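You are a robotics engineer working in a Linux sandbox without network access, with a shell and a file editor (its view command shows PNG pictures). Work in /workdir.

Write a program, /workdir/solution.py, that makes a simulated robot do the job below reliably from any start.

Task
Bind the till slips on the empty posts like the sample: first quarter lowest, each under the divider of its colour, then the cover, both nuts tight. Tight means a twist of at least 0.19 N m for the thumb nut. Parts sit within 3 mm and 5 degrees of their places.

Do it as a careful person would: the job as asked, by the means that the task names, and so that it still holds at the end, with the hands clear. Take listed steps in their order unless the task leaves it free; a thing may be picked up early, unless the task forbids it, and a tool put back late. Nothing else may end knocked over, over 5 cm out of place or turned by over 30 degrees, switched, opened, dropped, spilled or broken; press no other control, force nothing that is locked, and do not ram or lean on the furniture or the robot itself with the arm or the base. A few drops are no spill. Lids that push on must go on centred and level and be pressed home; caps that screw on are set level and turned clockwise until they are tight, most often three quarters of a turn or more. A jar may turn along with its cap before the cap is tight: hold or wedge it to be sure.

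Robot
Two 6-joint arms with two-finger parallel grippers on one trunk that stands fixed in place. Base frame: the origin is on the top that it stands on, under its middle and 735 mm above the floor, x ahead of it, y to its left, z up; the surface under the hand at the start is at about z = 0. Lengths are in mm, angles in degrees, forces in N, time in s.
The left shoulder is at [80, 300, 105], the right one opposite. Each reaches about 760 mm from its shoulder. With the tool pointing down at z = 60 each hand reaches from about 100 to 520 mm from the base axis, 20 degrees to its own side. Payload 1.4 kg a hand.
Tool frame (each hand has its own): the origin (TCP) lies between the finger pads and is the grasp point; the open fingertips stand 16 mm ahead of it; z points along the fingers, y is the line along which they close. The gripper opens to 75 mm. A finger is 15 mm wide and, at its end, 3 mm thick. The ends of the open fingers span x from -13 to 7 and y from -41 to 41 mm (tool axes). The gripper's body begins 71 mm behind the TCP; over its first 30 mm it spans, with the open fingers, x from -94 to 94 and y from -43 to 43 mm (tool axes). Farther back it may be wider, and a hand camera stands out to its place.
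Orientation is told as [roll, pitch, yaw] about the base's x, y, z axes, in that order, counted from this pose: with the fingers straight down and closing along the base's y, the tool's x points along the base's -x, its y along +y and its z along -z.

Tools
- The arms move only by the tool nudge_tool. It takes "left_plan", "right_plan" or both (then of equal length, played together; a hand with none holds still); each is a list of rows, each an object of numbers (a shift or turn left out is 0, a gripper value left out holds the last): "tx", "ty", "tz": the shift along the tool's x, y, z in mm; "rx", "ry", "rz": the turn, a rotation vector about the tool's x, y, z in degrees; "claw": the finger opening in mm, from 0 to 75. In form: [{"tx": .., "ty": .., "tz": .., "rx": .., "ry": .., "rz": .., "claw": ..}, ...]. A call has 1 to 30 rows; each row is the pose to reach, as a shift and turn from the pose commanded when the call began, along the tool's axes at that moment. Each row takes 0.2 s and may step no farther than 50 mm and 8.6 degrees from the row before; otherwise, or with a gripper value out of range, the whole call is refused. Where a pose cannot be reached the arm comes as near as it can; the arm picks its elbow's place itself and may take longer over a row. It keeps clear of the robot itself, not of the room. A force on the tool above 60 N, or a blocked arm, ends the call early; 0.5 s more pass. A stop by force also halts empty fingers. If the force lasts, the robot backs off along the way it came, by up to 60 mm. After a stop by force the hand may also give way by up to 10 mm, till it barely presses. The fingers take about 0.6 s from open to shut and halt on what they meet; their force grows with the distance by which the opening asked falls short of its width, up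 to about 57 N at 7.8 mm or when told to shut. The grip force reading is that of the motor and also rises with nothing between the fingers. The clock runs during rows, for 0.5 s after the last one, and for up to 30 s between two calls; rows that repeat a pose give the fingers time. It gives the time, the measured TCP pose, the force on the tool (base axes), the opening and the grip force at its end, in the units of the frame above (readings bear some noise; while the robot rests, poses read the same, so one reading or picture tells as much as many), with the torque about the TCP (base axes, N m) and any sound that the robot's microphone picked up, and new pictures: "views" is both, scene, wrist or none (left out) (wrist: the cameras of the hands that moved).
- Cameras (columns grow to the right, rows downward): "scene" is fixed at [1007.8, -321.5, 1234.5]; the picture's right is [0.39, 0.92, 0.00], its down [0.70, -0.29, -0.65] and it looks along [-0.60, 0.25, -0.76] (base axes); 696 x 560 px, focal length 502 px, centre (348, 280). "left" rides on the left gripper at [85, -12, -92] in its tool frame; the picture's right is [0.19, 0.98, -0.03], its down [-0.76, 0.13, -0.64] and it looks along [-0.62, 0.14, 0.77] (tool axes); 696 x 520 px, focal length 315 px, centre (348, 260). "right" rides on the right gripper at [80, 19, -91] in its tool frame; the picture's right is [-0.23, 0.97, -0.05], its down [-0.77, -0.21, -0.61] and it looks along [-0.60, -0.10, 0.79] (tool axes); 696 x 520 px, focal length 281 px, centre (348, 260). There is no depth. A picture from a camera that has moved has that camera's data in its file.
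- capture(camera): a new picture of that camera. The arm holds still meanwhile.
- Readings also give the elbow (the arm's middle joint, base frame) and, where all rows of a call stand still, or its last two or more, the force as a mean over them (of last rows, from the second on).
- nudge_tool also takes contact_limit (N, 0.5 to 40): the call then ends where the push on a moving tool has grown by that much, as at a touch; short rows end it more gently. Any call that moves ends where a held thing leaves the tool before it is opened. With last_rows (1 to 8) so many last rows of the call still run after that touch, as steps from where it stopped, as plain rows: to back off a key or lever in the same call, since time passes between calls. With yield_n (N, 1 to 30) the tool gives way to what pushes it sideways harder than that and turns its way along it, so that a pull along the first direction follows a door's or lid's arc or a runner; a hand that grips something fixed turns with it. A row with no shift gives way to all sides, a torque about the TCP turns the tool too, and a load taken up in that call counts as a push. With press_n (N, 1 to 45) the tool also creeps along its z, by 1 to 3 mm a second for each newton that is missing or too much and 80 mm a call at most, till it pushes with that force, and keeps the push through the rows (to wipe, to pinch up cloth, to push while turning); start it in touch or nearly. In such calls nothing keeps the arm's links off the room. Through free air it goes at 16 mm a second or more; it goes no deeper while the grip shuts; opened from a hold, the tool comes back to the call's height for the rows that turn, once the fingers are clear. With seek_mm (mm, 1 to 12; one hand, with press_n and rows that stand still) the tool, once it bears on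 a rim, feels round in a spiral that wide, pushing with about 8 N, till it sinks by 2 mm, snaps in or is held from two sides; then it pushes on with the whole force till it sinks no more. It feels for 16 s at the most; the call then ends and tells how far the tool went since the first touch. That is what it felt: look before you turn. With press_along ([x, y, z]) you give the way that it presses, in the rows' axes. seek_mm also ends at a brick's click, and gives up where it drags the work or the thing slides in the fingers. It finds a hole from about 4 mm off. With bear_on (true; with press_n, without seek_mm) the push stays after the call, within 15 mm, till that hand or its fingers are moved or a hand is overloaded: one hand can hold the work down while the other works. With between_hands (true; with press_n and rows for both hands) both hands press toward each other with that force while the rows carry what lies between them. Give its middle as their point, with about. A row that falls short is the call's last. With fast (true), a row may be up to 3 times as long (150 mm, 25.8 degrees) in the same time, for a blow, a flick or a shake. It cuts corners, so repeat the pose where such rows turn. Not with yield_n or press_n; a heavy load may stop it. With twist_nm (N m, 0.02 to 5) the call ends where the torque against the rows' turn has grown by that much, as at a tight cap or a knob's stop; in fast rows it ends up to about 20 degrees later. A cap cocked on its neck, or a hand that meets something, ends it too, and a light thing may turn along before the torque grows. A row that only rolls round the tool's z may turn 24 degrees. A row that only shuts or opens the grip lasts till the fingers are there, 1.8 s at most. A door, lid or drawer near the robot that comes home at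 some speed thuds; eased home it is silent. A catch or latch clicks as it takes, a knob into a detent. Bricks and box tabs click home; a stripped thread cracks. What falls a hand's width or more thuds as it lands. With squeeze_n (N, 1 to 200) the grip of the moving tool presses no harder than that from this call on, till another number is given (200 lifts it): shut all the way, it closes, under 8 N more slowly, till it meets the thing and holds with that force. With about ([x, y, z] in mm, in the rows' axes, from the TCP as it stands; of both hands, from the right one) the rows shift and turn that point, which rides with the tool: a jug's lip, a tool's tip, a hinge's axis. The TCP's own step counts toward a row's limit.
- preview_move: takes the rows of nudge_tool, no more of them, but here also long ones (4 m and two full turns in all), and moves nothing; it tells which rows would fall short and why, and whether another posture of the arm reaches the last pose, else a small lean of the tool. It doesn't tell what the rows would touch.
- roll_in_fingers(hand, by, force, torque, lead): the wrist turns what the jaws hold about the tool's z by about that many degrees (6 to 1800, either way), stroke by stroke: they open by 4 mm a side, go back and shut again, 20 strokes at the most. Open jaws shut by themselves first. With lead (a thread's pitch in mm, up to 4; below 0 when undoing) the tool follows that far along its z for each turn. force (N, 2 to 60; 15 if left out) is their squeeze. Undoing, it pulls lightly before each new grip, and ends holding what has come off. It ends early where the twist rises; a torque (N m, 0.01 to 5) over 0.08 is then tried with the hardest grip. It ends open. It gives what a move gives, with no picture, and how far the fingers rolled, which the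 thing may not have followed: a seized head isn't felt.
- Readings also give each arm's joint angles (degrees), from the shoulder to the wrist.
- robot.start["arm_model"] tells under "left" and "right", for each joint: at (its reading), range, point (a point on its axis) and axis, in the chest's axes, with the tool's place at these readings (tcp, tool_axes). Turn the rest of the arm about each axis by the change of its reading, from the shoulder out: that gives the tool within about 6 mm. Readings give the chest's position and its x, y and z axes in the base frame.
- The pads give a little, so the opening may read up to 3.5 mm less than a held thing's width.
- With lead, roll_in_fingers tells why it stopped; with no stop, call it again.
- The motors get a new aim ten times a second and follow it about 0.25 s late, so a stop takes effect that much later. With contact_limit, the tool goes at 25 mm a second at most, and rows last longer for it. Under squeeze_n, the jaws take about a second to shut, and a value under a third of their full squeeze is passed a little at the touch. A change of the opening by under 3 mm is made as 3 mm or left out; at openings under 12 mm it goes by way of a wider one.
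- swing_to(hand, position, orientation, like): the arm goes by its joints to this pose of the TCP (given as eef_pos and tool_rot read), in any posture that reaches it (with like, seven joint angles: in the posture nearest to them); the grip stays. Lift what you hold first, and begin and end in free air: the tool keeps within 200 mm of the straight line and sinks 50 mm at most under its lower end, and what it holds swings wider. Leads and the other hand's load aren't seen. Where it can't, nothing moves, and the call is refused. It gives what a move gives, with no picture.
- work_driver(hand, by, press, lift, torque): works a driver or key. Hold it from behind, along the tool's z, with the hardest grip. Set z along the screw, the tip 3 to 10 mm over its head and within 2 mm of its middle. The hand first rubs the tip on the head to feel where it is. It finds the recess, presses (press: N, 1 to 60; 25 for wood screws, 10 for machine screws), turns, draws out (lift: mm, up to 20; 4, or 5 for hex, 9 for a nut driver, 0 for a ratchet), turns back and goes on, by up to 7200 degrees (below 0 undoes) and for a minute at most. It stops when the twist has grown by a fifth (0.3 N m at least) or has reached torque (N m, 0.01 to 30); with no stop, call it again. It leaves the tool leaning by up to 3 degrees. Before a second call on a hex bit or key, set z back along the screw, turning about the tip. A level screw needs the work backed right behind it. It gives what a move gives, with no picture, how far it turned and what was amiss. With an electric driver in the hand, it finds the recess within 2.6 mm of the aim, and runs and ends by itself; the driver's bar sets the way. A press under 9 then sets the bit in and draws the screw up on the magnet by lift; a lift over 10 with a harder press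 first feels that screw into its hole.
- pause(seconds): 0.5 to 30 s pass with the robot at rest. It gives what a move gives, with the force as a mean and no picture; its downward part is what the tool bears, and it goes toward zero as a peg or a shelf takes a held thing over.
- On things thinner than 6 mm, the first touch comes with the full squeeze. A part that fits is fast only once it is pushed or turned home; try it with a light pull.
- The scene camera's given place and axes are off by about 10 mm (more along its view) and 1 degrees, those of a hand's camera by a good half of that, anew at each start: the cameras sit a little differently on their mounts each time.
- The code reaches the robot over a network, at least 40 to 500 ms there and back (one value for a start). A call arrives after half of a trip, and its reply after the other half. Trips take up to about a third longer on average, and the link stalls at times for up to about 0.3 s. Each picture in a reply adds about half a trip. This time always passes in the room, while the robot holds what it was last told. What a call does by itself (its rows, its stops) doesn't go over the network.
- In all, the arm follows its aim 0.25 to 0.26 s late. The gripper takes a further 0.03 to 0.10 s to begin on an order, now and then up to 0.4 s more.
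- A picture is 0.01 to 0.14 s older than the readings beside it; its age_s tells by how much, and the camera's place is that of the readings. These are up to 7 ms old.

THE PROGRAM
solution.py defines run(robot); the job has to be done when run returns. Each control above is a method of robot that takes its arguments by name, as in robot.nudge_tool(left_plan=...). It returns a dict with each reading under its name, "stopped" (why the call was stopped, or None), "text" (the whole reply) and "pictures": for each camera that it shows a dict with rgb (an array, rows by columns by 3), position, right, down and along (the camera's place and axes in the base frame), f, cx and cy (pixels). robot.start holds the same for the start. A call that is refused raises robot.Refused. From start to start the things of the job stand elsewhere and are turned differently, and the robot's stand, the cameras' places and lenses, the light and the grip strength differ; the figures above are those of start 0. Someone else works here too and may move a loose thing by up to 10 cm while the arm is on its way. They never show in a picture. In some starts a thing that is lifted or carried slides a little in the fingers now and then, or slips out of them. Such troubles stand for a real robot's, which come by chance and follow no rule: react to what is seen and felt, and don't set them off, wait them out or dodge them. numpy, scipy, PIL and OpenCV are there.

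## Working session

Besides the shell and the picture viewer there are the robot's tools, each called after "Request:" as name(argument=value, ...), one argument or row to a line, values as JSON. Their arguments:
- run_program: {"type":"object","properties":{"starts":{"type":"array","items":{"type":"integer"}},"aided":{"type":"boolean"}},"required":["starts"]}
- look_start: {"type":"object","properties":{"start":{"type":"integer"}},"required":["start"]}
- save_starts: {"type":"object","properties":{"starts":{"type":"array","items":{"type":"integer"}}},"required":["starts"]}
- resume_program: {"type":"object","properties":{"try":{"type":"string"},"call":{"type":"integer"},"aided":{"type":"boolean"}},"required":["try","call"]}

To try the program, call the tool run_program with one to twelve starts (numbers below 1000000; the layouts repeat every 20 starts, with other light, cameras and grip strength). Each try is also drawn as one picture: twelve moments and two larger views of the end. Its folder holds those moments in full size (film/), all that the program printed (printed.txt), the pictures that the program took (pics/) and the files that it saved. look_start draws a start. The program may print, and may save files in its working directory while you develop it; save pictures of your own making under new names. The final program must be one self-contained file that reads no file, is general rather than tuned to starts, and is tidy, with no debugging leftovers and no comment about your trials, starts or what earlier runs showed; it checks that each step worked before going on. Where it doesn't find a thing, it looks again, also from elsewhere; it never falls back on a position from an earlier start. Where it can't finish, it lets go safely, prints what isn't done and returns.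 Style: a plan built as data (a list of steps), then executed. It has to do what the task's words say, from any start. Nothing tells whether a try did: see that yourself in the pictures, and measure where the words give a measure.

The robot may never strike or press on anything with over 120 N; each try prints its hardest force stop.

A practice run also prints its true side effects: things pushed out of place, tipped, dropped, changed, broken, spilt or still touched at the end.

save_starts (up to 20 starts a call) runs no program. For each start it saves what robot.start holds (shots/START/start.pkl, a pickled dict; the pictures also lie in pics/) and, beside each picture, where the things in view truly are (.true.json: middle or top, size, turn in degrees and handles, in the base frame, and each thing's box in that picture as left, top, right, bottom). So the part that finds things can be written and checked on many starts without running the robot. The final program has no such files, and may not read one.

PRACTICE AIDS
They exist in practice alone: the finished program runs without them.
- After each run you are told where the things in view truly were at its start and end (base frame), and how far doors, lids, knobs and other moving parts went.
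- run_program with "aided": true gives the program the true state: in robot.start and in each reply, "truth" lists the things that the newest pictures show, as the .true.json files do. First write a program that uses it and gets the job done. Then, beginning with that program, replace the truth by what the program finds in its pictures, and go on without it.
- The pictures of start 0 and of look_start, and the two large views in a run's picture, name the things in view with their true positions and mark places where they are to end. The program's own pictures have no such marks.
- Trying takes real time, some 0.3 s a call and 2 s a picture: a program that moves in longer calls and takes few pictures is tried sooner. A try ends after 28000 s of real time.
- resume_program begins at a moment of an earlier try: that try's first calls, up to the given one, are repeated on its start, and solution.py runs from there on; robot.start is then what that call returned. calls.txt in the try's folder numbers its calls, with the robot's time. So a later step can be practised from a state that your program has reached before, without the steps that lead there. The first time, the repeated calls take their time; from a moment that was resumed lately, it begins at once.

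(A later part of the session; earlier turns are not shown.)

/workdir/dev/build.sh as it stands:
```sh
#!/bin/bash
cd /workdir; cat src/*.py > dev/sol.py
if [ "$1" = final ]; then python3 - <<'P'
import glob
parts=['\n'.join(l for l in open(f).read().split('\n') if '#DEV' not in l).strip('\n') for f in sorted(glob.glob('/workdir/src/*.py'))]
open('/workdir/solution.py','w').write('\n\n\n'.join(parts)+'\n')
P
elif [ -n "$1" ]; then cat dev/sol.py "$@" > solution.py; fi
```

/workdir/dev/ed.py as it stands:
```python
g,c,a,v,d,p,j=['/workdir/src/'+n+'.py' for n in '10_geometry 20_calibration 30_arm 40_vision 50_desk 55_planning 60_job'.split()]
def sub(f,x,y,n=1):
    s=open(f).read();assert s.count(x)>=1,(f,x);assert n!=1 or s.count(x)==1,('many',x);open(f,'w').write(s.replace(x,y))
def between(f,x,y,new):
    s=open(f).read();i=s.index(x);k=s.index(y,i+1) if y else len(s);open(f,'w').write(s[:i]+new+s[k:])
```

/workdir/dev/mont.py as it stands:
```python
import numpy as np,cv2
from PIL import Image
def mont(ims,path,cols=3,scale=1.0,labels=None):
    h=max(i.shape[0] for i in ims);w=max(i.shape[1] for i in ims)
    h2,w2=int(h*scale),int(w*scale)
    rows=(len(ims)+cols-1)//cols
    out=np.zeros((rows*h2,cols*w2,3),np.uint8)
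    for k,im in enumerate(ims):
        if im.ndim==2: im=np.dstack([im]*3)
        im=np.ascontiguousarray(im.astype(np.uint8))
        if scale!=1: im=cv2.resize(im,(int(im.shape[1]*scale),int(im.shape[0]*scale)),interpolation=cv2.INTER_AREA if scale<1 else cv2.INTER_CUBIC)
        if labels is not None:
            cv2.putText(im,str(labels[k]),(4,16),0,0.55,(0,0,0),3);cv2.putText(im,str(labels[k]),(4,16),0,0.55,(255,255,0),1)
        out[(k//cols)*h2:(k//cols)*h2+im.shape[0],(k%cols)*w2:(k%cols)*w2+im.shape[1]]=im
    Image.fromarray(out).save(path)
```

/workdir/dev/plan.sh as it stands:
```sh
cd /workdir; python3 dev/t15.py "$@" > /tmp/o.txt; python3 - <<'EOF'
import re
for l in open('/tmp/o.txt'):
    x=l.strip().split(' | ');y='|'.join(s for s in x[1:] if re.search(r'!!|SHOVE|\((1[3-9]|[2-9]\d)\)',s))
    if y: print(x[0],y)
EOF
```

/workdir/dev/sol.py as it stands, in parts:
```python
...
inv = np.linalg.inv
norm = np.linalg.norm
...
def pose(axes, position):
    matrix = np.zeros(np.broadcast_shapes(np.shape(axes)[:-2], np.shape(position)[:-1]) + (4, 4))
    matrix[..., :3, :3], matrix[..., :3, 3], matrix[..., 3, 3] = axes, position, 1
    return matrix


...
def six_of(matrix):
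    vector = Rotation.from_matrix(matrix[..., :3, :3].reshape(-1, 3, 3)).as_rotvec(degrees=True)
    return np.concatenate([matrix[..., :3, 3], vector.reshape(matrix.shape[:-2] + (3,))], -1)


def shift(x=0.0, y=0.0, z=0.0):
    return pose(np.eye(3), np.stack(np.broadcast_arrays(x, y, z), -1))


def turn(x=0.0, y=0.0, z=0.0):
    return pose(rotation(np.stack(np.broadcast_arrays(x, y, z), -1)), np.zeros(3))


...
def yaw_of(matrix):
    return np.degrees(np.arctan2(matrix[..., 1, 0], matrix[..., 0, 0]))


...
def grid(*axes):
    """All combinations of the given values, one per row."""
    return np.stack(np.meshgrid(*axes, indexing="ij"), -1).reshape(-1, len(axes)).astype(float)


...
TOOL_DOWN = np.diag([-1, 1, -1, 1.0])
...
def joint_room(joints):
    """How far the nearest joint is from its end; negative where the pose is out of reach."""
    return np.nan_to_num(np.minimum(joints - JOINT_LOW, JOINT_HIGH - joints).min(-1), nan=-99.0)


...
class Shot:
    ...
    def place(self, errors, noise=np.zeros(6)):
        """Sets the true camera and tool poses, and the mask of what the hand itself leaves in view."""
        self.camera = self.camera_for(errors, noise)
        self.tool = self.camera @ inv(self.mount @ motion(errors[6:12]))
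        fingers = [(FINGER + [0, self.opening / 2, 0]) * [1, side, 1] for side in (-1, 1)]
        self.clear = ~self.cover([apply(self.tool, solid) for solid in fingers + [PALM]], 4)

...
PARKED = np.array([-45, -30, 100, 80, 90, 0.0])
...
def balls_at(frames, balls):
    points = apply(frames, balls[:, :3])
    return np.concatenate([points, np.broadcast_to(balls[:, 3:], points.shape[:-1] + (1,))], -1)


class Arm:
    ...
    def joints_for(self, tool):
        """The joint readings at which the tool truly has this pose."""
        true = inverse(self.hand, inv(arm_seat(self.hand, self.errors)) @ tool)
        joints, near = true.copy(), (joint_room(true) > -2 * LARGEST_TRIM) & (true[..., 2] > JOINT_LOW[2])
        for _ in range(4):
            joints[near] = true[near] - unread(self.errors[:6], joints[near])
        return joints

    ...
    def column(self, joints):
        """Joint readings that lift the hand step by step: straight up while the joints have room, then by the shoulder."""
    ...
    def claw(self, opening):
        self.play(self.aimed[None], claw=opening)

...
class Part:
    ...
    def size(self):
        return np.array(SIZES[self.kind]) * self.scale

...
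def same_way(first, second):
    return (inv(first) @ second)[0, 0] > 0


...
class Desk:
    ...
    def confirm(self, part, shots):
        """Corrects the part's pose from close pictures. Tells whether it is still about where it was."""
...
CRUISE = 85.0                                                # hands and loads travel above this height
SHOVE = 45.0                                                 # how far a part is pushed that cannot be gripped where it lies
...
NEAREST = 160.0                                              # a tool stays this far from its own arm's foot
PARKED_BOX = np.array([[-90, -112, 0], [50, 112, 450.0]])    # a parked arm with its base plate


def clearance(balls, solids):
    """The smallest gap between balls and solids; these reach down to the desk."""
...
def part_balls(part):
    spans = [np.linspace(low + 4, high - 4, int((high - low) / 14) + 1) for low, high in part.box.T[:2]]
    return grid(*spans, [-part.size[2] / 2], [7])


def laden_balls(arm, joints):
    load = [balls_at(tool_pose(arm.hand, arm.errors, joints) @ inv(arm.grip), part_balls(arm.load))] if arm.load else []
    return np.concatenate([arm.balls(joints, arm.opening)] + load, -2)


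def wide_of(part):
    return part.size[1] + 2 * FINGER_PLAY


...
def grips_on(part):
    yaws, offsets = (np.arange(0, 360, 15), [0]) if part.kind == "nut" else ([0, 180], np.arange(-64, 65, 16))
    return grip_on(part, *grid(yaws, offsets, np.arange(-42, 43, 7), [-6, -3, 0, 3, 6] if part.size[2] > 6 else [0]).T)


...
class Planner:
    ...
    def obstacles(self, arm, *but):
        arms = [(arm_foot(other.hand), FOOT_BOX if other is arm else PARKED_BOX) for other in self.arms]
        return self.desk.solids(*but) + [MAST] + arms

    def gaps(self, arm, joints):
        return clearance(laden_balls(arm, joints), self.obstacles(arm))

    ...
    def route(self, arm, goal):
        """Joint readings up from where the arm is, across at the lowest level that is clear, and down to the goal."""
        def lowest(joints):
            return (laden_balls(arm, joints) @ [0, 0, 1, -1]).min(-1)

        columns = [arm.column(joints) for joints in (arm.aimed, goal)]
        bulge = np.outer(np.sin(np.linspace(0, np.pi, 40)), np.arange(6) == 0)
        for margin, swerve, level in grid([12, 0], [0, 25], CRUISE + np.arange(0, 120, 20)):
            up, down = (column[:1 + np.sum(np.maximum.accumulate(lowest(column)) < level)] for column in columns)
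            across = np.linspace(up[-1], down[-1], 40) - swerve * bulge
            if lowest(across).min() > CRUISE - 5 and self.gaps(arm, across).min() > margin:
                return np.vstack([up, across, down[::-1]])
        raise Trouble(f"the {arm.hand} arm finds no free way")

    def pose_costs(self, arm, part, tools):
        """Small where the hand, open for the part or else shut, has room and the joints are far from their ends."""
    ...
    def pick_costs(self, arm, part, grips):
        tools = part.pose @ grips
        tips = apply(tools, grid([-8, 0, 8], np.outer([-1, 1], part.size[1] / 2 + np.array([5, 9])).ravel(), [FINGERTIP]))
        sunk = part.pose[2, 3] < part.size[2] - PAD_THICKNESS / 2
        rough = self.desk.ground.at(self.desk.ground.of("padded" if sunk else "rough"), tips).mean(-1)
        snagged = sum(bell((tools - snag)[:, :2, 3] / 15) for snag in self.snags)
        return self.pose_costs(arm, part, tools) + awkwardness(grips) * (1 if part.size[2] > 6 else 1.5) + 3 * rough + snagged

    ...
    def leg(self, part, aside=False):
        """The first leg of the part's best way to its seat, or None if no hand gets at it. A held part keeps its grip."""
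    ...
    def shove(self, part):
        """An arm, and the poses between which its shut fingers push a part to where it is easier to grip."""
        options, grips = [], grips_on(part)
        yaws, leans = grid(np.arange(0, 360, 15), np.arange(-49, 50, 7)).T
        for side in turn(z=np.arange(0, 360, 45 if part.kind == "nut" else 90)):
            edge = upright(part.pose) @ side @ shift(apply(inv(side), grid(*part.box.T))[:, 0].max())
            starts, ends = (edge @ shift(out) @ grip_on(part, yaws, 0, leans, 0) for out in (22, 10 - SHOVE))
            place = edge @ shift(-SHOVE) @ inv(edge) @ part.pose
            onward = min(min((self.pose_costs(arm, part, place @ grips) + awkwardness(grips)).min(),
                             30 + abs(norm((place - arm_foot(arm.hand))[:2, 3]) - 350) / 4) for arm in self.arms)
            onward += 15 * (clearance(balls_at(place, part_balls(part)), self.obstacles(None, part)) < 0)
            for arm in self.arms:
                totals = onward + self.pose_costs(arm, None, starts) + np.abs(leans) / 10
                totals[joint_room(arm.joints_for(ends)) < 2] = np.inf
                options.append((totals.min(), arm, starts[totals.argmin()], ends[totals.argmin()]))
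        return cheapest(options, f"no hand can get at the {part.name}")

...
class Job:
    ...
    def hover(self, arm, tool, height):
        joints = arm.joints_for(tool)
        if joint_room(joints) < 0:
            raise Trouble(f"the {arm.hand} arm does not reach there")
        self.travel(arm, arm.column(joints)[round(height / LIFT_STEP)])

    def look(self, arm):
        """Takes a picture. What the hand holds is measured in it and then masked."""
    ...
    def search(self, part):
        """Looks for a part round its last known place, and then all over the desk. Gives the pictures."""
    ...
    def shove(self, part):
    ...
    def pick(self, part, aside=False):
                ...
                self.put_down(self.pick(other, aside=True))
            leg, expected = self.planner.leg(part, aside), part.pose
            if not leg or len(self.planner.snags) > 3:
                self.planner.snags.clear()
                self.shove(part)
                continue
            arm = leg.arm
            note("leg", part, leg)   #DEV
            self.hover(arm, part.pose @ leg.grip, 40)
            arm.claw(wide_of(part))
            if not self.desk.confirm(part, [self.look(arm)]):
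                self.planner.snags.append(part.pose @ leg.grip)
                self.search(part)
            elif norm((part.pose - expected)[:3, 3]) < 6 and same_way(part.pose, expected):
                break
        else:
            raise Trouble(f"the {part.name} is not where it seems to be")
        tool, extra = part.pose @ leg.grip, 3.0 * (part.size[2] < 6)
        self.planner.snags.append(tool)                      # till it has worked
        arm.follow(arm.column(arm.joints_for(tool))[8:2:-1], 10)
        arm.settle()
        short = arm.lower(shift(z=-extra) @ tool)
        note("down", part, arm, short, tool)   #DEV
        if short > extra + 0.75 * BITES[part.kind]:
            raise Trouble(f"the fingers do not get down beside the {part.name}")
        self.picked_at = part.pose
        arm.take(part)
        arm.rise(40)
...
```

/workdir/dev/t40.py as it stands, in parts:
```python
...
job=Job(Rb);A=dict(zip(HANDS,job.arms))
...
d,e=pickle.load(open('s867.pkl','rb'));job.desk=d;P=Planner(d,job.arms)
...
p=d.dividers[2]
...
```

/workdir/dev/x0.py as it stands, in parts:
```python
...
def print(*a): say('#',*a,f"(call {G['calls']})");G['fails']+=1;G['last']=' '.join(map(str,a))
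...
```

```bash
cd /workdir/dev; cat > t41.py <<'EOF'
from t40 import *
L=P.leg(p);a=L.arm;q=a.joints_for(p.pose@L.grip);col=a.column(q)
for op in (wide_of(p),wide_of(d.dividers[1]),75):
    a.opening=op
    try: print(len(P.route(a,col[8])))
    except Trouble as x: print(x)
def lowest(joints): return (laden_balls(a, joints) @ [0, 0, 1, -1]).min(-1)
columns = [a.column(j) for j in (a.aimed, col[8])]
bulge = np.outer(np.sin(np.linspace(0, np.pi, 40)), np.arange(6) == 0)
for swerve, level in grid([0, 25], CRUISE + np.arange(0, 120, 20)):
    up, down = (column[:1 + np.sum(np.maximum.accumulate(lowest(column)) < level)] for column in columns)
    across = np.linspace(up[-1], down[-1], 40) - swerve * bulge
    g=P.gaps(a,across);print(swerve,level,lowest(across).min().round(),g.min().round(1),g.argmin(),down[-1])
G=grips_on(p)
for b in job.arms:
    c=P.pick_costs(b,p,G)
    for k in np.argsort(c)[:13]:
        q=b.joints_for(p.pose@G[k]);b.opening=wide_of(p)
        try: r=P.route(b,b.column(q)[8]);r=P.gaps(b,r).min().round(1)
        except Trouble as x: r=x
        print(b.hand,c[k].round(1),six_of(G[k]@inv(TOOL_DOWN)),q,r)
EOF
python3 t41.py; cat ../src/20_calibration.py | head -60
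```

```text
52
52
52
0.0 85.0 88.0 6.2 39 [77.0 50.7 37.5 57.6 91.3  9.0]
0.0 105.0 107.0 5.1 39 [77.0 48.6 37.5 57.6 91.3  9.0]
0.0 125.0 126.0 3.8 39 [77.0 46.6 37.5 57.6 91.3  9.0]
0.0 145.0 145.0 2.4 39 [77.0 44.5 37.5 57.6 91.3  9.0]
0.0 165.0 169.0 0.5 39 [77.0 41.9 37.5 57.6 91.3  9.0]
0.0 185.0 186.0 -4.0 39 [77.0 36.8 37.5 57.6 91.3  9.0]
25.0 85.0 88.0 6.2 39 [77.0 50.7 37.5 57.6 91.3  9.0]
25.0 105.0 107.0 5.1 39 [77.0 48.6 37.5 57.6 91.3  9.0]
25.0 125.0 126.0 3.8 39 [77.0 46.6 37.5 57.6 91.3  9.0]
25.0 145.0 145.0 2.4 39 [77.0 44.5 37.5 57.6 91.3  9.0]
25.0 165.0 169.0 0.5 39 [77.0 41.9 37.5 57.6 91.3  9.0]
25.0 185.0 186.0 -4.0 39 [77.0 36.8 37.5 57.6 91.3  9.0]
left 4.3 [-63.1   0.0  14.6 -11.0   0.0 179.7] [ 63.4  -3.8 136.7  54.5  94.8 -47.6] 31.5
left 4.4 [-61.1   0.0  14.0   0.0   0.0 180.0] [ 58.8  -9.2 139.9  52.0  89.6 -52.4] 34.5
left 4.5 [-65.0   0.0  15.0 -21.9   0.0 178.7] [ 67.3   2.1 133.4  57.3  99.3 -43.1] 32.7
left 4.7 [-59.2   0.0  14.6  11.0  -0.0 179.7] [ 53.4 -14.1 142.5  50.6  83.6 -57.6] 30.6
left 4.9 [-66.9   0.0  15.1 -32.8   0.0 177.0] [ 70.5   8.4 129.9  60.7 103.2 -38.8] 34.6
left 5.4 [-68.6   0.0  14.9 -43.5   0.0 174.7] [ 73.1  14.9 126.2  64.3 106.5 -34.7] 27.8
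left 5.5 [-57.3   0.0  15.0  21.9  -0.0 178.7] [ 47.1 -18.0 144.7  49.8  76.9 -63.4] 19.9
left 5.6 [-57.3   0.0  15.0   0.0  14.0   0.0] [ 18.4 -17.5 149.7  51.4  75.4  87.2] 4.4
left 5.7 [-63.1   0.0  14.6   0.0  -7.0   0.0] [ 41.0 -16.9 144.4  57.7  96.1 110.0] 2.3
left 5.7 [-61.1   0.0  14.0   0.0   0.0   0.0] [ 33.6 -18.8 146.8  54.8  89.4 102.4] 2.2
left 6.2 [-70.3   0.0  14.5 -54.1   0.0 171.7] [ 75.2  21.5 122.5  68.3 109.4 -30.8] 22.7
left 6.7 [-59.2   0.0  14.6   0.0   7.0   0.0] [ 25.9 -19.1 148.5  52.9  82.4  94.8] 1.4
left 7.2 [-71.8   0.0  13.9 -64.5   0.0 168.0] [ 76.9  28.2 118.8  72.6 111.9 -26.9] 18.2
right 2.3 [  9.5   0.0  15.1   0.0 -21.0   0.0] [77.0 60.0 37.5 57.6 91.3  9.0] 6.2
right 2.3 [-19.2   0.0  15.0   0.0 -14.0   0.0] [77.1 60.8 35.2 66.1 90.3  9.4] the right arm finds no free way
right 2.5 [ -5.7   0.0  15.1   0.0 -21.0   0.0] [77.2 53.5 49.9 51.7 91.4  9.3] 1.1
right 3.6 [  7.8   0.0  14.9   0.0 -28.0   0.0] [77.4 48.6 60.4 39.1 92.5  9.0] 4.4
right 4.0 [ 23.0   0.0  14.9   0.0 -28.0   0.0] [77.1 53.4 51.6 43.1 92.4  8.8] 6.6
right 4.9 [ 38.3   0.0  14.9   0.0 -28.0   0.0] [76.9 59.6 40.0 48.5 92.3  8.5] 7.7
right 5.7 [ 21.4   0.0  14.5   0.0 -35.0   0.0] [77.5 45.2 69.0 26.9 93.6  8.6] 5.7
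right 6.4 [ 36.7   0.0  14.5   0.0 -35.0   0.0] [77.2 49.3 61.7 30.1 93.5  8.3] 8.8
right 7.3 [  6.1   0.0  14.5   0.0 -35.0   0.0] [77.8 41.5 75.5 24.1 93.8  8.8] 1.0
right 7.7 [ 51.9   0.0  14.5   0.0 -35.0   0.0] [77.0 54.0 53.1 34.0 93.3  8.1] 7.8
right 8.8 [ 35.1   0.0  13.9   0.0 -42.0   0.0] [77.6 43.1 76.3 14.8 94.6  8.0] 4.0
right 9.1 [ 19.9   0.0  13.9   0.0 -42.0   0.0] [77.9 39.7 82.2 12.3 94.8  8.2] 1.8
right 9.6 [ 50.4   0.0  13.9   0.0 -42.0   0.0] [77.3 46.7 69.8 17.6 94.4  7.8] 9.4
# ---------------------------------------------------------------- pictures and calibration

# What is unknown about an arm, with its usual size: joint offsets, the camera's seat, the arm's seat on the desk.
ERROR_SIZES = np.array([0.6, 0.4, 0.4, 2.3, 1.5, 2.5] + [4, 4, 8, 0.4, 0.4, 0.2] + [1, 1, 2, 0.2, 0.2, 0.01])
POSE_NOISE = np.array([0.3, 0.3, 0.3, 0.06, 0.06, 0.06])
DESK = np.array([[70, -620], [700, 780.0]])                  # the area in which things are looked for

FINGER = np.array([[5.5, 0, 16], [5.5, 3, 16], [-7, 0, 16], [-7, 3, 16], [-20, 18, -25], [6, 0, -61], [6, 27, -61],
                   [-52, 29, -60], [-56, 0, -60], [10, 0, -76], [6, 27, -76], [-56, 0, -76]])      # y counts from its inner face
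PALM = grid([-90, 0], [-60, 60], [-62, -100])


def tool_pose(hand, errors, joints):
    """Where the tool truly is when the joints read so."""
    joints = np.asarray(joints, float)
    return arm_seat(hand, errors) @ forward(hand, joints + unread(errors[..., :6], joints))


def arm_foot(hand):
    return shift(*apply(MIRROR[hand], JOINT_POINTS[:1])[0])


def arm_seat(hand, errors):
    return arm_foot(hand) @ motion(errors[..., 12:]) @ inv(arm_foot(hand))


def reseated(hand, errors, change):
    """The same errors for a base frame in which everything is moved by the change."""
    return np.r_[errors[:12], six_of(inv(arm_foot(hand)) @ change @ arm_seat(hand, errors) @ arm_foot(hand))]


class Shot:
    """A picture of a hand camera with the readings that belong to it."""

    def __init__(self, hand, picture, mount, opening, drift, errors):
        self.hand, self.rgb, self.mount, self.opening = hand, np.ascontiguousarray(picture["rgb"]), mount, opening
        self.lens = np.array([[picture["f"], 0, picture["cx"] - 0.5], [0, picture["f"], picture["cy"] - 0.5], [0, 0, 1]])
        self.joints = inverse(hand, self.stated_pose(picture) @ inv(mount))
        self.joints[0] -= BASE_PLAY * drift
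        self.place(errors)

    @staticmethod
    def stated_pose(picture):
        axes = np.stack([picture["right"], picture["down"], picture["along"]], 1)
        return pose(Rotation.from_matrix(axes).as_matrix(), picture["position"])

    def camera_for(self, errors, noise):
        return tool_pose(self.hand, errors, self.joints) @ self.mount @ motion(errors[..., 6:12]) @ motion(noise)

    def place(self, errors, noise=np.zeros(6)):
        """Sets the true camera and tool poses, and the mask of what the hand itself leaves in view."""
        self.camera = self.camera_for(errors, noise)
        self.tool = self.camera @ inv(self.mount @ motion(errors[6:12]))
        fingers = [(FINGER + [0, self.opening / 2, 0]) * [1, side, 1] for side in (-1, 1)]
        self.clear = ~self.cover([apply(self.tool, solid) for solid in fingers + [PALM]], 4)

    def project(self, points):
        local = (np.asarray(points, float) - self.camera[:3, 3]) @ self.camera[:3, :3]
        return local[..., :2] / np.maximum(local[..., 2:], 5) * self.lens[0, 0] + self.lens[:2, 2]
```

```bash
cd /workdir/dev; nproc; cat > t42.py <<'EOF'
import os
os.environ['OMP_NUM_THREADS']='1';os.environ['OPENBLAS_NUM_THREADS']='1'
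from t40 import *
def best_gap(a,start,goal):
    def lowest(joints): return (laden_balls(a, joints) @ [0, 0, 1, -1]).min(-1)
    columns = [a.column(j) for j in (start, goal)];best=-99
    bulge = np.outer(np.sin(np.linspace(0, np.pi, 40)), np.arange(6) == 0)
    for swerve, level in grid([0, 25], CRUISE + np.arange(0, 120, 20)):
        up, down = (column[:1 + np.sum(np.maximum.accumulate(lowest(column)) < level)] for column in columns)
        across = np.linspace(up[-1], down[-1], 40) - swerve * bulge
        if lowest(across).min()>CRUISE-5:
            g=P.gaps(a,across)
            if g.min()>best: best=g.min();k=g.argmin();B=laden_balls(a,across[k]);who=np.argmin([clearance(B,[s]) for s in P.obstacles(a)])-len(P.obstacles(a))
        if best>12: break
    return (round(best,1),int(k),int(who)) if best>-99 else (-99,0,0)
def one(seed):
    r=np.random.default_rng(seed);x=[p,d.bundles[3],d.nuts[0]][seed%3];old=x.pose;out=''
    if x.kind=='nut':
        for y in (p,d.bundles[3],d.dividers[3],d.cover):
            if y not in d.stack: pass
    while True:
        x.pose=shift(r.uniform(130,280),r.uniform(-330,400),x.size[2])@turn(z=r.uniform(0,360))
        if clearance(balls_at(x.pose,part_balls(x)),P.obstacles(None,x))>0: break
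    out=f"{seed} {x.kind} {x.pose[:2,3]} {yaw_of(x.pose):.0f}";worst=99
    L=P.leg(x)
    try:
        if not L:
            a,s,e=P.shove(x);g=best_gap(a,PARKED,a.column(a.joints_for(s))[6]);h=best_gap(a,a.column(a.joints_for(e))[8],PARKED);worst=min(g[0],h[0]);out+=f" SHOVE {a.hand} {g} {h}"
        else:
            a=L.arm;q=a.column(a.joints_for(x.pose@L.grip))[8];a.opening=75;g=best_gap(a,PARKED,q)
            a.load,a.grip,x.held,a.opening=x,L.grip,True,x.size[1];h=best_gap(a,q,a.column(a.joints_for(L.place@L.grip))[14 if L.last else 4]);a.load=None;x.held=False
            worst=min(g[0],h[0]);out+=f" {a.hand} cost {L.cost:.1f} {L.last} {g} {h}"
    except Trouble as t: out+=f' !!{t}';worst=-99
    x.pose=old
    return worst,out
if __name__=='__main__':
    from multiprocessing import Pool
    R=Pool(2).map(one,range(240))
    for w,o in sorted(R):
        if w<3 or 'SHOVE' in o: print(o)
EOF
time python3 t42.py
```

```text
2
116 nut [155.9 310.2] -15 SHOVE right (np.float64(16.2), 39, -2) (np.float64(-15.9), 0, -2)
108 divider [201.5 322.5] 159 left cost 4.2 True (np.float64(15.2), 31, -4) (np.float64(-7.0), 0, -2)
27 divider [183.3 220.1] 97 left cost 4.4 True (np.float64(46.9), 0, -2) (np.float64(-6.7), 9, -2)
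25 bundle [ 154.1 -329.8] 78 left cost 15.5 False (np.float64(-2.6), 39, -1) (np.float64(-1.3), 0, -1)
155 nut [161.7 301.6] 126 right cost 14.5 False (np.float64(-1.7), 39, -2) (np.float64(-0.2), 0, -2)
224 nut [146.4 248.5] -131 right cost 15.2 False (np.float64(-1.0), 39, -2) (np.float64(-1.0), 0, -2)
67 bundle [ 192.1 -237.3] -175 right cost 5.4 False (np.float64(44.1), 0, -1) (np.float64(-0.6), 0, -1)
183 divider [142.0 233.3] -91 right cost 14.0 False (np.float64(3.5), 39, -2) (np.float64(0.4), 0, -2)
130 bundle [ 198.0 -273.0] 110 left cost 6.4 False (np.float64(2.3), 39, -1) (np.float64(1.6), 0, -1)
189 divider [ 203.0 -227.3] 166 right cost 5.4 False (np.float64(44.1), 0, -1) (np.float64(2.1), 1, -1)
113 nut [ 140.6 -219.9] 52 left cost 8.3 False (np.float64(2.2), 39, -1) (np.float64(2.2), 0, -1)
51 divider [163.4 243.9] 78 SHOVE right (np.float64(12.8), 39, -2) (np.float64(6.6), 0, -2)
70 bundle [ 161.1 -327.9] -78 SHOVE right (np.float64(44.1), 0, -1) (np.float64(7.7), 0, -1)
132 divider [151.4 257.4] -92 SHOVE left (np.float64(46.6), 39, -2) (np.float64(21.4), 0, -2)
168 divider [ 170.5 -301.7] -66 SHOVE right (np.float64(44.1), 0, -1) (np.float64(22.2), 0, -1)
real	3m47.927s
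user	6m41.189s
sys	0m9.959s
```

```bash
cd /workdir/dev; python3 - <<'EOF'
from ed import *
sub(p,"""PARKED_BOX = np.array([[-90, -112, 0], [50, 112, 450.0]])    # a parked arm with its base plate
""","""PARKED_BOX = np.array([[-90, -112, 0], [50, 112, 450.0]])    # a parked arm with its base plate
MARGINS = (12, 0, -10)                                       # kept on a route; the last uses the room that these boxes have to spare
""")
sub(p,"grid([12, 0], [0, 25], CRUISE","grid(MARGINS, [0, 25], CRUISE")
sub(p,"""                totals = onward + self.pose_costs(arm, None, starts) + np.abs(leans) / 10
                totals[joint_room(arm.joints_for(ends)) < 2] = np.inf
""","""                totals = onward + self.pose_costs(arm, None, starts) + np.abs(leans) / 10
                totals[np.isinf(self.pose_costs(arm, None, shift(z=30) @ ends)) | (joint_room(arm.joints_for(ends)) < 2)] = np.inf
""")
sub(j,"""            self.hover(arm, part.pose @ leg.grip, 40)
            arm.claw(wide_of(part))
            if not self.desk.confirm(part, [self.look(arm)]):
                self.planner.snags.append(part.pose @ leg.grip)
                self.search(part)
            elif norm((part.pose - expected)[:3, 3]) < 6 and same_way(part.pose, expected):
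                break
""","""            self.planner.snags.append(part.pose @ leg.grip)  # till it has worked
            self.hover(arm, part.pose @ leg.grip, 40)
            arm.claw(wide_of(part))
            if not self.desk.confirm(part, [self.look(arm)]):
                self.search(part)
            elif norm((part.pose - expected)[:3, 3]) < 6 and same_way(part.pose, expected):
                break
            else:
                self.planner.snags.pop()
""")
sub(j,"""        self.planner.snags.append(tool)                      # till it has worked
""","")
EOF
bash build.sh; sed -i 's/range(240)/[116,108,27,25,155,224,67,51,70,132,168]/' t42.py; python3 t42.py; python3 t41.py | tail -13 | head -3; cd ..; time bash dev/plan.sh; awk 'length>132' src/*.py | cut -c1-60
```

```text
116 nut [155.9 310.2] -15 !!no hand can get at the first nut
70 bundle [ 161.1 -327.9] -78 !!no hand can get at the pink bundle
108 divider [201.5 322.5] 159 left cost 4.2 True (np.float64(15.2), 31, -4) (np.float64(-7.0), 0, -2)
27 divider [183.3 220.1] 97 left cost 4.4 True (np.float64(46.9), 0, -2) (np.float64(-6.7), 9, -2)
25 bundle [ 154.1 -329.8] 78 left cost 15.5 False (np.float64(-2.6), 39, -1) (np.float64(-1.3), 0, -1)
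155 nut [161.7 301.6] 126 right cost 14.5 False (np.float64(-1.7), 39, -2) (np.float64(-0.2), 0, -2)
224 nut [146.4 248.5] -131 right cost 15.2 False (np.float64(-1.0), 39, -2) (np.float64(-1.0), 0, -2)
67 bundle [ 192.1 -237.3] -175 right cost 5.4 False (np.float64(44.1), 0, -1) (np.float64(-0.6), 0, -1)
168 divider [ 170.5 -301.7] -66 SHOVE left (np.float64(38.4), 35, -2) (np.float64(6.1), 0, -1)
51 divider [163.4 243.9] 78 SHOVE right (np.float64(12.8), 39, -2) (np.float64(6.6), 0, -2)
132 divider [151.4 257.4] -92 SHOVE right (np.float64(26.4), 39, -2) (np.float64(8.3), 0, -2)
right 2.3 [  9.5   0.0  15.1   0.0 -21.0   0.0] [77.0 60.0 37.5 57.6 91.3  9.0] 6.2
right 2.3 [-19.2   0.0  15.0   0.0 -14.0   0.0] [77.1 60.8 35.2 66.1 90.3  9.4] -0.7
right 2.5 [ -5.7   0.0  15.1   0.0 -21.0   0.0] [77.2 53.5 49.9 51.7 91.4  9.3] 1.1
103 pB SHOVE left [576. 536.  20.] [522. 516.  20.] lean 28 [-25.  59.  43.  50.  89.  -3.] L-15/7
MARGINS = (12, 0, -10)                                      
real	3m16.791s
user	5m41.691s
sys	0m22.332s
```

```bash
cd /workdir/dev; python3 - <<'EOF'
from ed import *
sub(p,"# kept on a route; the last uses the room that these boxes have to spare","# for routes; the last uses what these boxes have to spare")
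EOF
cd ..; dev/build.sh final; cp solution.py dev/final_v5.py; rm -rf dev/src_v5; cp -r src dev/src_v5; diff dev/final_v4.py solution.py; python3 -c "import solution"; python3 -m pyflakes solution.py 2>&1 | head
```

```text
1124a1125
> MARGINS = (12, 0, -10)                                       # for routes; the last uses what these boxes have to spare
1220c1221
<         for margin, swerve, level in grid([12, 0], [0, 25], CRUISE + np.arange(0, 120, 20)):
---
>         for margin, swerve, level in grid(MARGINS, [0, 25], CRUISE + np.arange(0, 120, 20)):
1312c1313
<                 totals[joint_room(arm.joints_for(ends)) < 2] = np.inf
---
>                 totals[np.isinf(self.pose_costs(arm, None, shift(z=30) @ ends)) | (joint_room(arm.joints_for(ends)) < 2)] = np.inf
1437a1439
>             self.planner.snags.append(part.pose @ leg.grip)  # till it has worked
1441d1442
<                 self.planner.snags.append(part.pose @ leg.grip)
1444a1446,1447
>             else:
>                 self.planner.snags.pop()
1448d1450
<         self.planner.snags.append(tool)                      # till it has worked
python3.13: No module named pyflakes
```

Request:
run_program(
  starts=[867939,913520,924641,935762,946884,957905],
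)

```text
start 867939: the program ran to its end; ended at 1461 s after 664 calls; force stops 0; side effects: none; picture: runs/051_start867939/film.png
truly, at the start (base frame, mm): file back middle [319.0, 272.0, 27.0], turned -103.0 degrees; yellow slip bundle middle [460.0, 76.0, 0.0], turned -167.0 degrees; yellow divider middle [258.0, -22.0, 5.0], turned -1.0 degrees; green slip bundle middle [445.0, 589.0, 0.0], turned -84.0 degrees; green divider middle [395.0, -217.0, -5.0], turned -31.0 degrees; blue slip bundle middle [419.0, 446.0, 0.0], turned -157.0 degrees; blue divider middle [194.0, 230.0, -3.0], turned 69.0 degrees; pink slip bundle middle [505.0, 353.0, 0.0], turned -90.0 degrees; pink divider middle [179.0, -123.0, 3.0], turned 22.0 degrees; file cover middle [434.0, -30.0, 6.0], turned -168.0 degrees; thumb nut middle [474.0, 203.0, 2.0], turned -6.0 degrees; thumb nut middle [530.0, 198.0, -2.0], turned -50.0 degrees; black desk pad middle [338.0, 211.0, -7.0], turned 92.0 degrees; finished slip file middle [274.0, 460.0, 29.0], turned 89.0 degrees; wooden rest middle [435.0, -69.0, 0.0], turned 92.0 degrees; sample sign middle [197.0, 462.0, 44.0], turned 92.0 degrees
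truly, at the end (base frame, mm): file back middle [322.0, 274.0, 27.0], turned -105.0 degrees; yellow slip bundle middle [322.0, 274.0, 5.0], turned -105.0 degrees; yellow divider middle [320.0, 268.0, 11.0], turned -105.0 degrees; green slip bundle middle [322.0, 274.0, 16.0], turned -105.0 degrees; green divider middle [321.0, 268.0, 22.0], turned -105.0 degrees; blue slip bundle middle [323.0, 274.0, 28.0], turned -105.0 degrees; blue divider middle [321.0, 268.0, 33.0], turned -105.0 degrees; pink slip bundle middle [322.0, 274.0, 39.0], turned -104.0 degrees; pink divider middle [321.0, 269.0, 45.0], turned -105.0 degrees; file cover middle [322.0, 274.0, 48.0], turned -105.0 degrees; thumb nut middle [349.0, 306.0, 55.0], turned 30.0 degrees; thumb nut middle [329.0, 232.0, 55.0], turned 15.0 degrees; sample sign middle [197.0, 462.0, 44.0], turned 92.0 degrees; finished slip file middle [274.0, 460.0, 29.0], turned 89.0 degrees; black desk pad middle [339.0, 212.0, -7.0], turned 92.0 degrees
the first nut is tight at 0.40 N m
the second nut is tight at 0.40 N m
done: the slips are bound and both nuts are tight

start 913520: the program ran to its end; ended at 1214 s after 544 calls; force stops 0; side effects: none; picture: runs/051_start913520/film.png
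truly, at the start (base frame, mm): file back middle [389.0, 240.0, 37.0], turned 66.0 degrees; yellow slip bundle middle [533.0, 350.0, 8.0], turned -16.0 degrees; yellow divider middle [211.0, -45.0, 11.0], turned 21.0 degrees; green slip bundle middle [502.0, 574.0, 8.0], turned 136.0 degrees; green divider middle [441.0, -28.0, 18.0], turned 64.0 degrees; blue slip bundle middle [489.0, 463.0, 8.0], turned 162.0 degrees; blue divider middle [239.0, 67.0, 13.0], turned -9.0 degrees; pink slip bundle middle [470.0, 111.0, 8.0], turned -83.0 degrees; pink divider middle [278.0, -128.0, 13.0], turned -156.0 degrees; file cover middle [451.0, -53.0, 15.0], turned -172.0 degrees; thumb nut middle [572.0, 263.0, 6.0], turned 41.0 degrees; thumb nut middle [543.0, 234.0, 10.0], turned 136.0 degrees; black desk pad middle [389.0, 202.0, 2.0], turned 86.0 degrees; finished slip file middle [357.0, 464.0, 39.0], turned 83.0 degrees; sample sign middle [286.0, 474.0, 59.0], turned 86.0 degrees; wooden rest middle [448.0, -95.0, 8.0], turned 86.0 degrees
truly, at the end (base frame, mm): file back middle [391.0, 238.0, 37.0], turned 68.0 degrees; yellow slip bundle middle [391.0, 238.0, 14.0], turned 68.0 degrees; yellow divider middle [392.0, 244.0, 19.0], turned 68.0 degrees; green slip bundle middle [391.0, 239.0, 25.0], turned 68.0 degrees; green divider middle [393.0, 244.0, 31.0], turned 69.0 degrees; blue slip bundle middle [390.0, 237.0, 37.0], turned 69.0 degrees; blue divider middle [393.0, 243.0, 42.0], turned 69.0 degrees; pink slip bundle middle [390.0, 237.0, 48.0], turned 68.0 degrees; pink divider middle [392.0, 243.0, 54.0], turned 68.0 degrees; file cover middle [391.0, 237.0, 57.0], turned 69.0 degrees; thumb nut middle [388.0, 281.0, 65.0], turned -173.0 degrees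; thumb nut middle [359.0, 208.0, 65.0], turned 62.0 degrees; sample sign middle [286.0, 474.0, 59.0], turned 86.0 degrees; finished slip file middle [357.0, 464.0, 39.0], turned 83.0 degrees; black desk pad middle [389.0, 202.0, 2.0], turned 86.0 degrees
the first nut is tight at 0.49 N m
the second nut is tight at 0.38 N m
done: the slips are bound and both nuts are tight

start 924641: the program ran to its end; ended at 1361 s after 653 calls; force stops 0; side effects: none; picture: runs/051_start924641/film.png
truly, at the start (base frame, mm): file back middle [342.0, 279.0, 27.0], turned 115.0 degrees; yellow slip bundle middle [521.0, 387.0, -1.0], turned -55.0 degrees; yellow divider middle [352.0, 6.0, 4.0], turned 15.0 degrees; green slip bundle middle [472.0, 649.0, -1.0], turned 4.0 degrees; green divider middle [520.0, -50.0, 6.0], turned 26.0 degrees; blue slip bundle middle [460.0, 537.0, -1.0], turned 29.0 degrees; blue divider middle [268.0, 86.0, 3.0], turned -28.0 degrees; pink slip bundle middle [465.0, 143.0, -1.0], turned 156.0 degrees; pink divider middle [278.0, -72.0, 3.0], turned 135.0 degrees; file cover middle [524.0, 27.0, 5.0], turned 167.0 degrees; thumb nut middle [502.0, 263.0, 1.0], turned -111.0 degrees; thumb nut middle [558.0, 248.0, 1.0], turned 17.0 degrees; black desk pad middle [405.0, 263.0, -7.0], turned 96.0 degrees; finished slip file middle [326.0, 513.0, 29.0], turned 93.0 degrees; sample sign middle [251.0, 510.0, 42.0], turned 96.0 degrees; wooden rest middle [346.0, 8.0, -1.0], turned 96.0 degrees
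truly, at the end (base frame, mm): file back middle [342.0, 285.0, 27.0], turned 113.0 degrees; yellow slip bundle middle [342.0, 285.0, 4.0], turned 113.0 degrees; green slip bundle middle [342.0, 284.0, 16.0], turned 114.0 degrees; blue slip bundle middle [342.0, 286.0, 27.0], turned 114.0 degrees; pink slip bundle middle [343.0, 284.0, 39.0], turned 113.0 degrees; pink divider middle [340.0, 290.0, 44.0], turned 113.0 degrees; file cover middle [343.0, 284.0, 47.0], turned 113.0 degrees; thumb nut middle [311.0, 314.0, 55.0], turned 2.0 degrees; thumb nut middle [341.0, 243.0, 55.0], turned -16.0 degrees; sample sign middle [252.0, 512.0, 42.0], turned 96.0 degrees; finished slip file middle [327.0, 514.0, 29.0], turned 93.0 degrees; black desk pad middle [406.0, 264.0, -7.0], turned 96.0 degrees
the first nut is tight at 0.56 N m
the second nut is tight at 0.83 N m
done: the slips are bound and both nuts are tight

start 935762: the program ran to its end; ended at 1077 s after 505 calls; force stops 0; side effects: none; picture: runs/051_start935762/film.png
truly, at the start (base frame, mm): file back middle [367.0, 216.0, 33.0], turned 177.0 degrees; yellow slip bundle middle [439.0, 496.0, 3.0], turned -156.0 degrees; yellow divider middle [290.0, -39.0, 9.0], turned -164.0 degrees; green slip bundle middle [444.0, 618.0, 3.0], turned -107.0 degrees; green divider middle [529.0, 44.0, 11.0], turned -75.0 degrees; blue slip bundle middle [487.0, 73.0, 3.0], turned 174.0 degrees; blue divider middle [295.0, 85.0, 6.0], turned -111.0 degrees; pink slip bundle middle [453.0, 402.0, 3.0], turned 11.0 degrees; pink divider middle [327.0, -134.0, 9.0], turned 13.0 degrees; file cover middle [488.0, -36.0, 10.0], turned -177.0 degrees; thumb nut middle [384.0, 295.0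, 5.0], turned -138.0 degrees; thumb nut middle [557.0, 252.0, 2.0], turned 29.0 degrees; black desk pad middle [379.0, 217.0, -3.0], turned 95.0 degrees; finished slip file middle [300.0, 474.0, 35.0], turned 92.0 degrees; sample sign middle [224.0, 472.0, 49.0], turned 95.0 degrees; wooden rest middle [493.0, -71.0, 3.0], turned 95.0 degrees
truly, at the end (base frame, mm): file back middle [372.0, 215.0, 33.0], turned 172.0 degrees; yellow slip bundle middle [373.0, 215.0, 10.0], turned 172.0 degrees; yellow divider middle [366.0, 216.0, 16.0], turned 171.0 degrees; green slip bundle middle [373.0, 216.0, 22.0], turned 171.0 degrees; green divider middle [366.0, 216.0, 28.0], turned 171.0 degrees; blue slip bundle middle [373.0, 215.0, 34.0], turned 172.0 degrees; blue divider middle [367.0, 217.0, 40.0], turned 171.0 degrees; pink slip bundle middle [373.0, 215.0, 46.0], turned 171.0 degrees; pink divider middle [367.0, 216.0, 53.0], turned 171.0 degrees; file cover middle [374.0, 215.0, 56.0], turned 171.0 degrees; thumb nut middle [411.0, 191.0, 64.0], turned 99.0 degrees; thumb nut middle [329.0, 203.0, 64.0], turned 55.0 degrees; sample sign middle [224.0, 473.0, 49.0], turned 95.0 degrees; finished slip file middle [300.0, 475.0, 35.0], turned 92.0 degrees; black desk pad middle [379.0, 217.0, -3.0], turned 95.0 degrees
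the first nut is tight at 0.45 N m
the second nut is tight at 0.44 N m
done: the slips are bound and both nuts are tight

start 946884: the program ran to its end; ended at 1192 s after 553 calls; force stops 0; side effects: none; picture: runs/051_start946884/film.png
truly, at the start (base frame, mm): file back middle [370.0, 239.0, 32.0], turned 158.0 degrees; yellow slip bundle middle [540.0, 71.0, 1.0], turned -163.0 degrees; yellow divider middle [242.0, -47.0, 7.0], turned 30.0 degrees; green slip bundle middle [515.0, 590.0, 1.0], turned -87.0 degrees; green divider middle [566.0, -1.0, 10.0], turned 90.0 degrees; blue slip bundle middle [492.0, 361.0, 1.0], turned 172.0 degrees; blue divider middle [246.0, 73.0, 7.0], turned -23.0 degrees; pink slip bundle middle [486.0, 462.0, 1.0], turned 8.0 degrees; pink divider middle [309.0, -116.0, 8.0], turned -173.0 degrees; file cover middle [479.0, -32.0, 8.0], turned -166.0 degrees; thumb nut middle [544.0, 176.0, 3.0], turned -172.0 degrees; thumb nut middle [483.0, 143.0, 3.0], turned -36.0 degrees; black desk pad middle [400.0, 214.0, -5.0], turned 88.0 degrees; finished slip file middle [355.0, 467.0, 34.0], turned 85.0 degrees; sample sign middle [284.0, 474.0, 46.0], turned 88.0 degrees; wooden rest middle [473.0, -72.0, 1.0], turned 88.0 degrees
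truly, at the end (base frame, mm): file back middle [371.0, 241.0, 32.0], turned 158.0 degrees; yellow slip bundle middle [371.0, 242.0, 8.0], turned 158.0 degrees; yellow divider middle [366.0, 243.0, 14.0], turned 158.0 degrees; green slip bundle middle [372.0, 240.0, 20.0], turned 158.0 degrees; green divider middle [365.0, 243.0, 27.0], turned 158.0 degrees; blue slip bundle middle [372.0, 240.0, 33.0], turned 158.0 degrees; blue divider middle [365.0, 243.0, 39.0], turned 158.0 degrees; pink slip bundle middle [372.0, 241.0, 46.0], turned 158.0 degrees; pink divider middle [366.0, 244.0, 52.0], turned 158.0 degrees; file cover middle [371.0, 242.0, 55.0], turned 158.0 degrees; thumb nut middle [325.0, 239.0, 63.0], turned -49.0 degrees; thumb nut middle [403.0, 207.0, 63.0], turned 31.0 degrees; sample sign middle [284.0, 474.0, 46.0], turned 88.0 degrees; finished slip file middle [355.0, 467.0, 34.0], turned 85.0 degrees; black desk pad middle [400.0, 215.0, -5.0], turned 88.0 degrees
the first nut is tight at 0.42 N m
the second nut is tight at 0.40 N m
done: the slips are bound and both nuts are tight

start 957905: the program ran to its end; ended at 1273 s after 571 calls; force stops 0; side effects: none; picture: runs/051_start957905/film.png
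truly, at the start (base frame, mm): file back middle [428.0, 254.0, 38.0], turned -100.0 degrees; yellow slip bundle middle [544.0, 290.0, 8.0], turned 98.0 degrees; yellow divider middle [258.0, 136.0, 5.0], turned 6.0 degrees; green slip bundle middle [490.0, 632.0, 7.0], turned -87.0 degrees; green divider middle [473.0, -93.0, 16.0], turned -37.0 degrees; blue slip bundle middle [507.0, 443.0, 8.0], turned -175.0 degrees; blue divider middle [294.0, 251.0, 5.0], turned -143.0 degrees; pink slip bundle middle [478.0, 50.0, 8.0], turned -180.0 degrees; pink divider middle [220.0, -59.0, 10.0], turned -173.0 degrees; file cover middle [514.0, -89.0, 13.0], turned 0.0 degrees; thumb nut middle [395.0, 121.0, 10.0], turned -87.0 degrees; thumb nut middle [496.0, 160.0, 10.0], turned -26.0 degrees; black desk pad middle [408.0, 207.0, 2.0], turned 86.0 degrees; finished slip file middle [373.0, 475.0, 40.0], turned 83.0 degrees; sample sign middle [301.0, 485.0, 55.0], turned 86.0 degrees; wooden rest middle [473.0, -110.0, 8.0], turned 85.0 degrees
truly, at the end (base frame, mm): file back middle [426.0, 256.0, 38.0], turned -101.0 degrees; yellow slip bundle middle [426.0, 256.0, 14.0], turned -101.0 degrees; yellow divider middle [425.0, 250.0, 20.0], turned -101.0 degrees; green slip bundle middle [427.0, 256.0, 26.0], turned -101.0 degrees; green divider middle [425.0, 250.0, 32.0], turned -101.0 degrees; blue slip bundle middle [426.0, 256.0, 38.0], turned -101.0 degrees; blue divider middle [425.0, 250.0, 44.0], turned -101.0 degrees; pink slip bundle middle [426.0, 256.0, 50.0], turned -101.0 degrees; pink divider middle [425.0, 249.0, 57.0], turned -101.0 degrees; file cover middle [426.0, 256.0, 60.0], turned -101.0 degrees; thumb nut middle [437.0, 211.0,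 68.0], turned -9.0 degrees; thumb nut middle [452.0, 293.0, 68.0], turned -4.0 degrees; sample sign middle [301.0, 485.0, 55.0], turned 86.0 degrees; finished slip file middle [373.0, 475.0, 40.0], turned 83.0 degrees; black desk pad middle [408.0, 207.0, 2.0], turned 86.0 degrees
the first nut is tight at 0.42 N m
the second nut is tight at 0.45 N m
done: the slips are bound and both nuts are tight
```

```bash
cd /workdir; ls runs/051_start924641/pics | grep png | tail -22 | tr '\n' ' '; cat dev/m.py
```

```text
340_left.png 347_left.png 350_left.png 352_left.png 360_left.png 362_left.png 447_left.png 468_left.png 488_left.png 509_left.png 520_left.png 523_left.png 530_left.png 533_left.png 535_left.png 550_left.png 552_left.png 635_left.png 656_left.png 676_left.png 696_left.png 710_left.png import sys; sys.path.insert(0,'/workdir/dev')
from mont import mont
import numpy as np
from PIL import Image
run=sys.argv[1]; names=sys.argv[4:]
mont([np.array(Image.open(f'/workdir/runs/{run}/pics/{n}.png').convert('RGB')) for n in names],'/workdir/v/a.png',int(sys.argv[2]),float(sys.argv[3]),names)
```

View /workdir/runs/051_start924641/film.png

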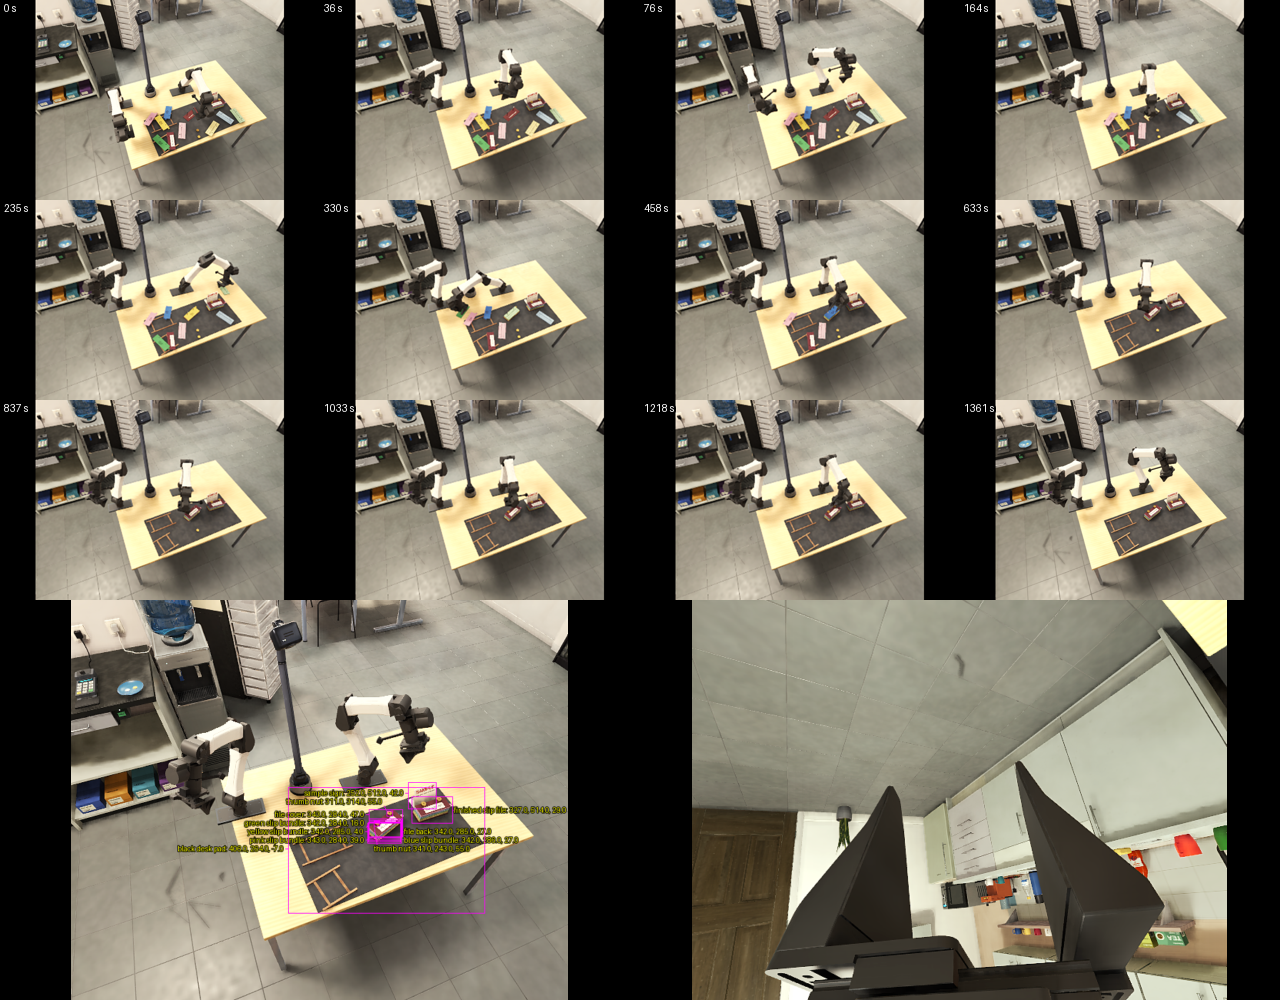

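```bash
cd /workdir; python3 dev/m.py 051_start924641 3 .65 350_left 352_left 533_left 535_left 696_left 710_left
```

```text
(no output)
```

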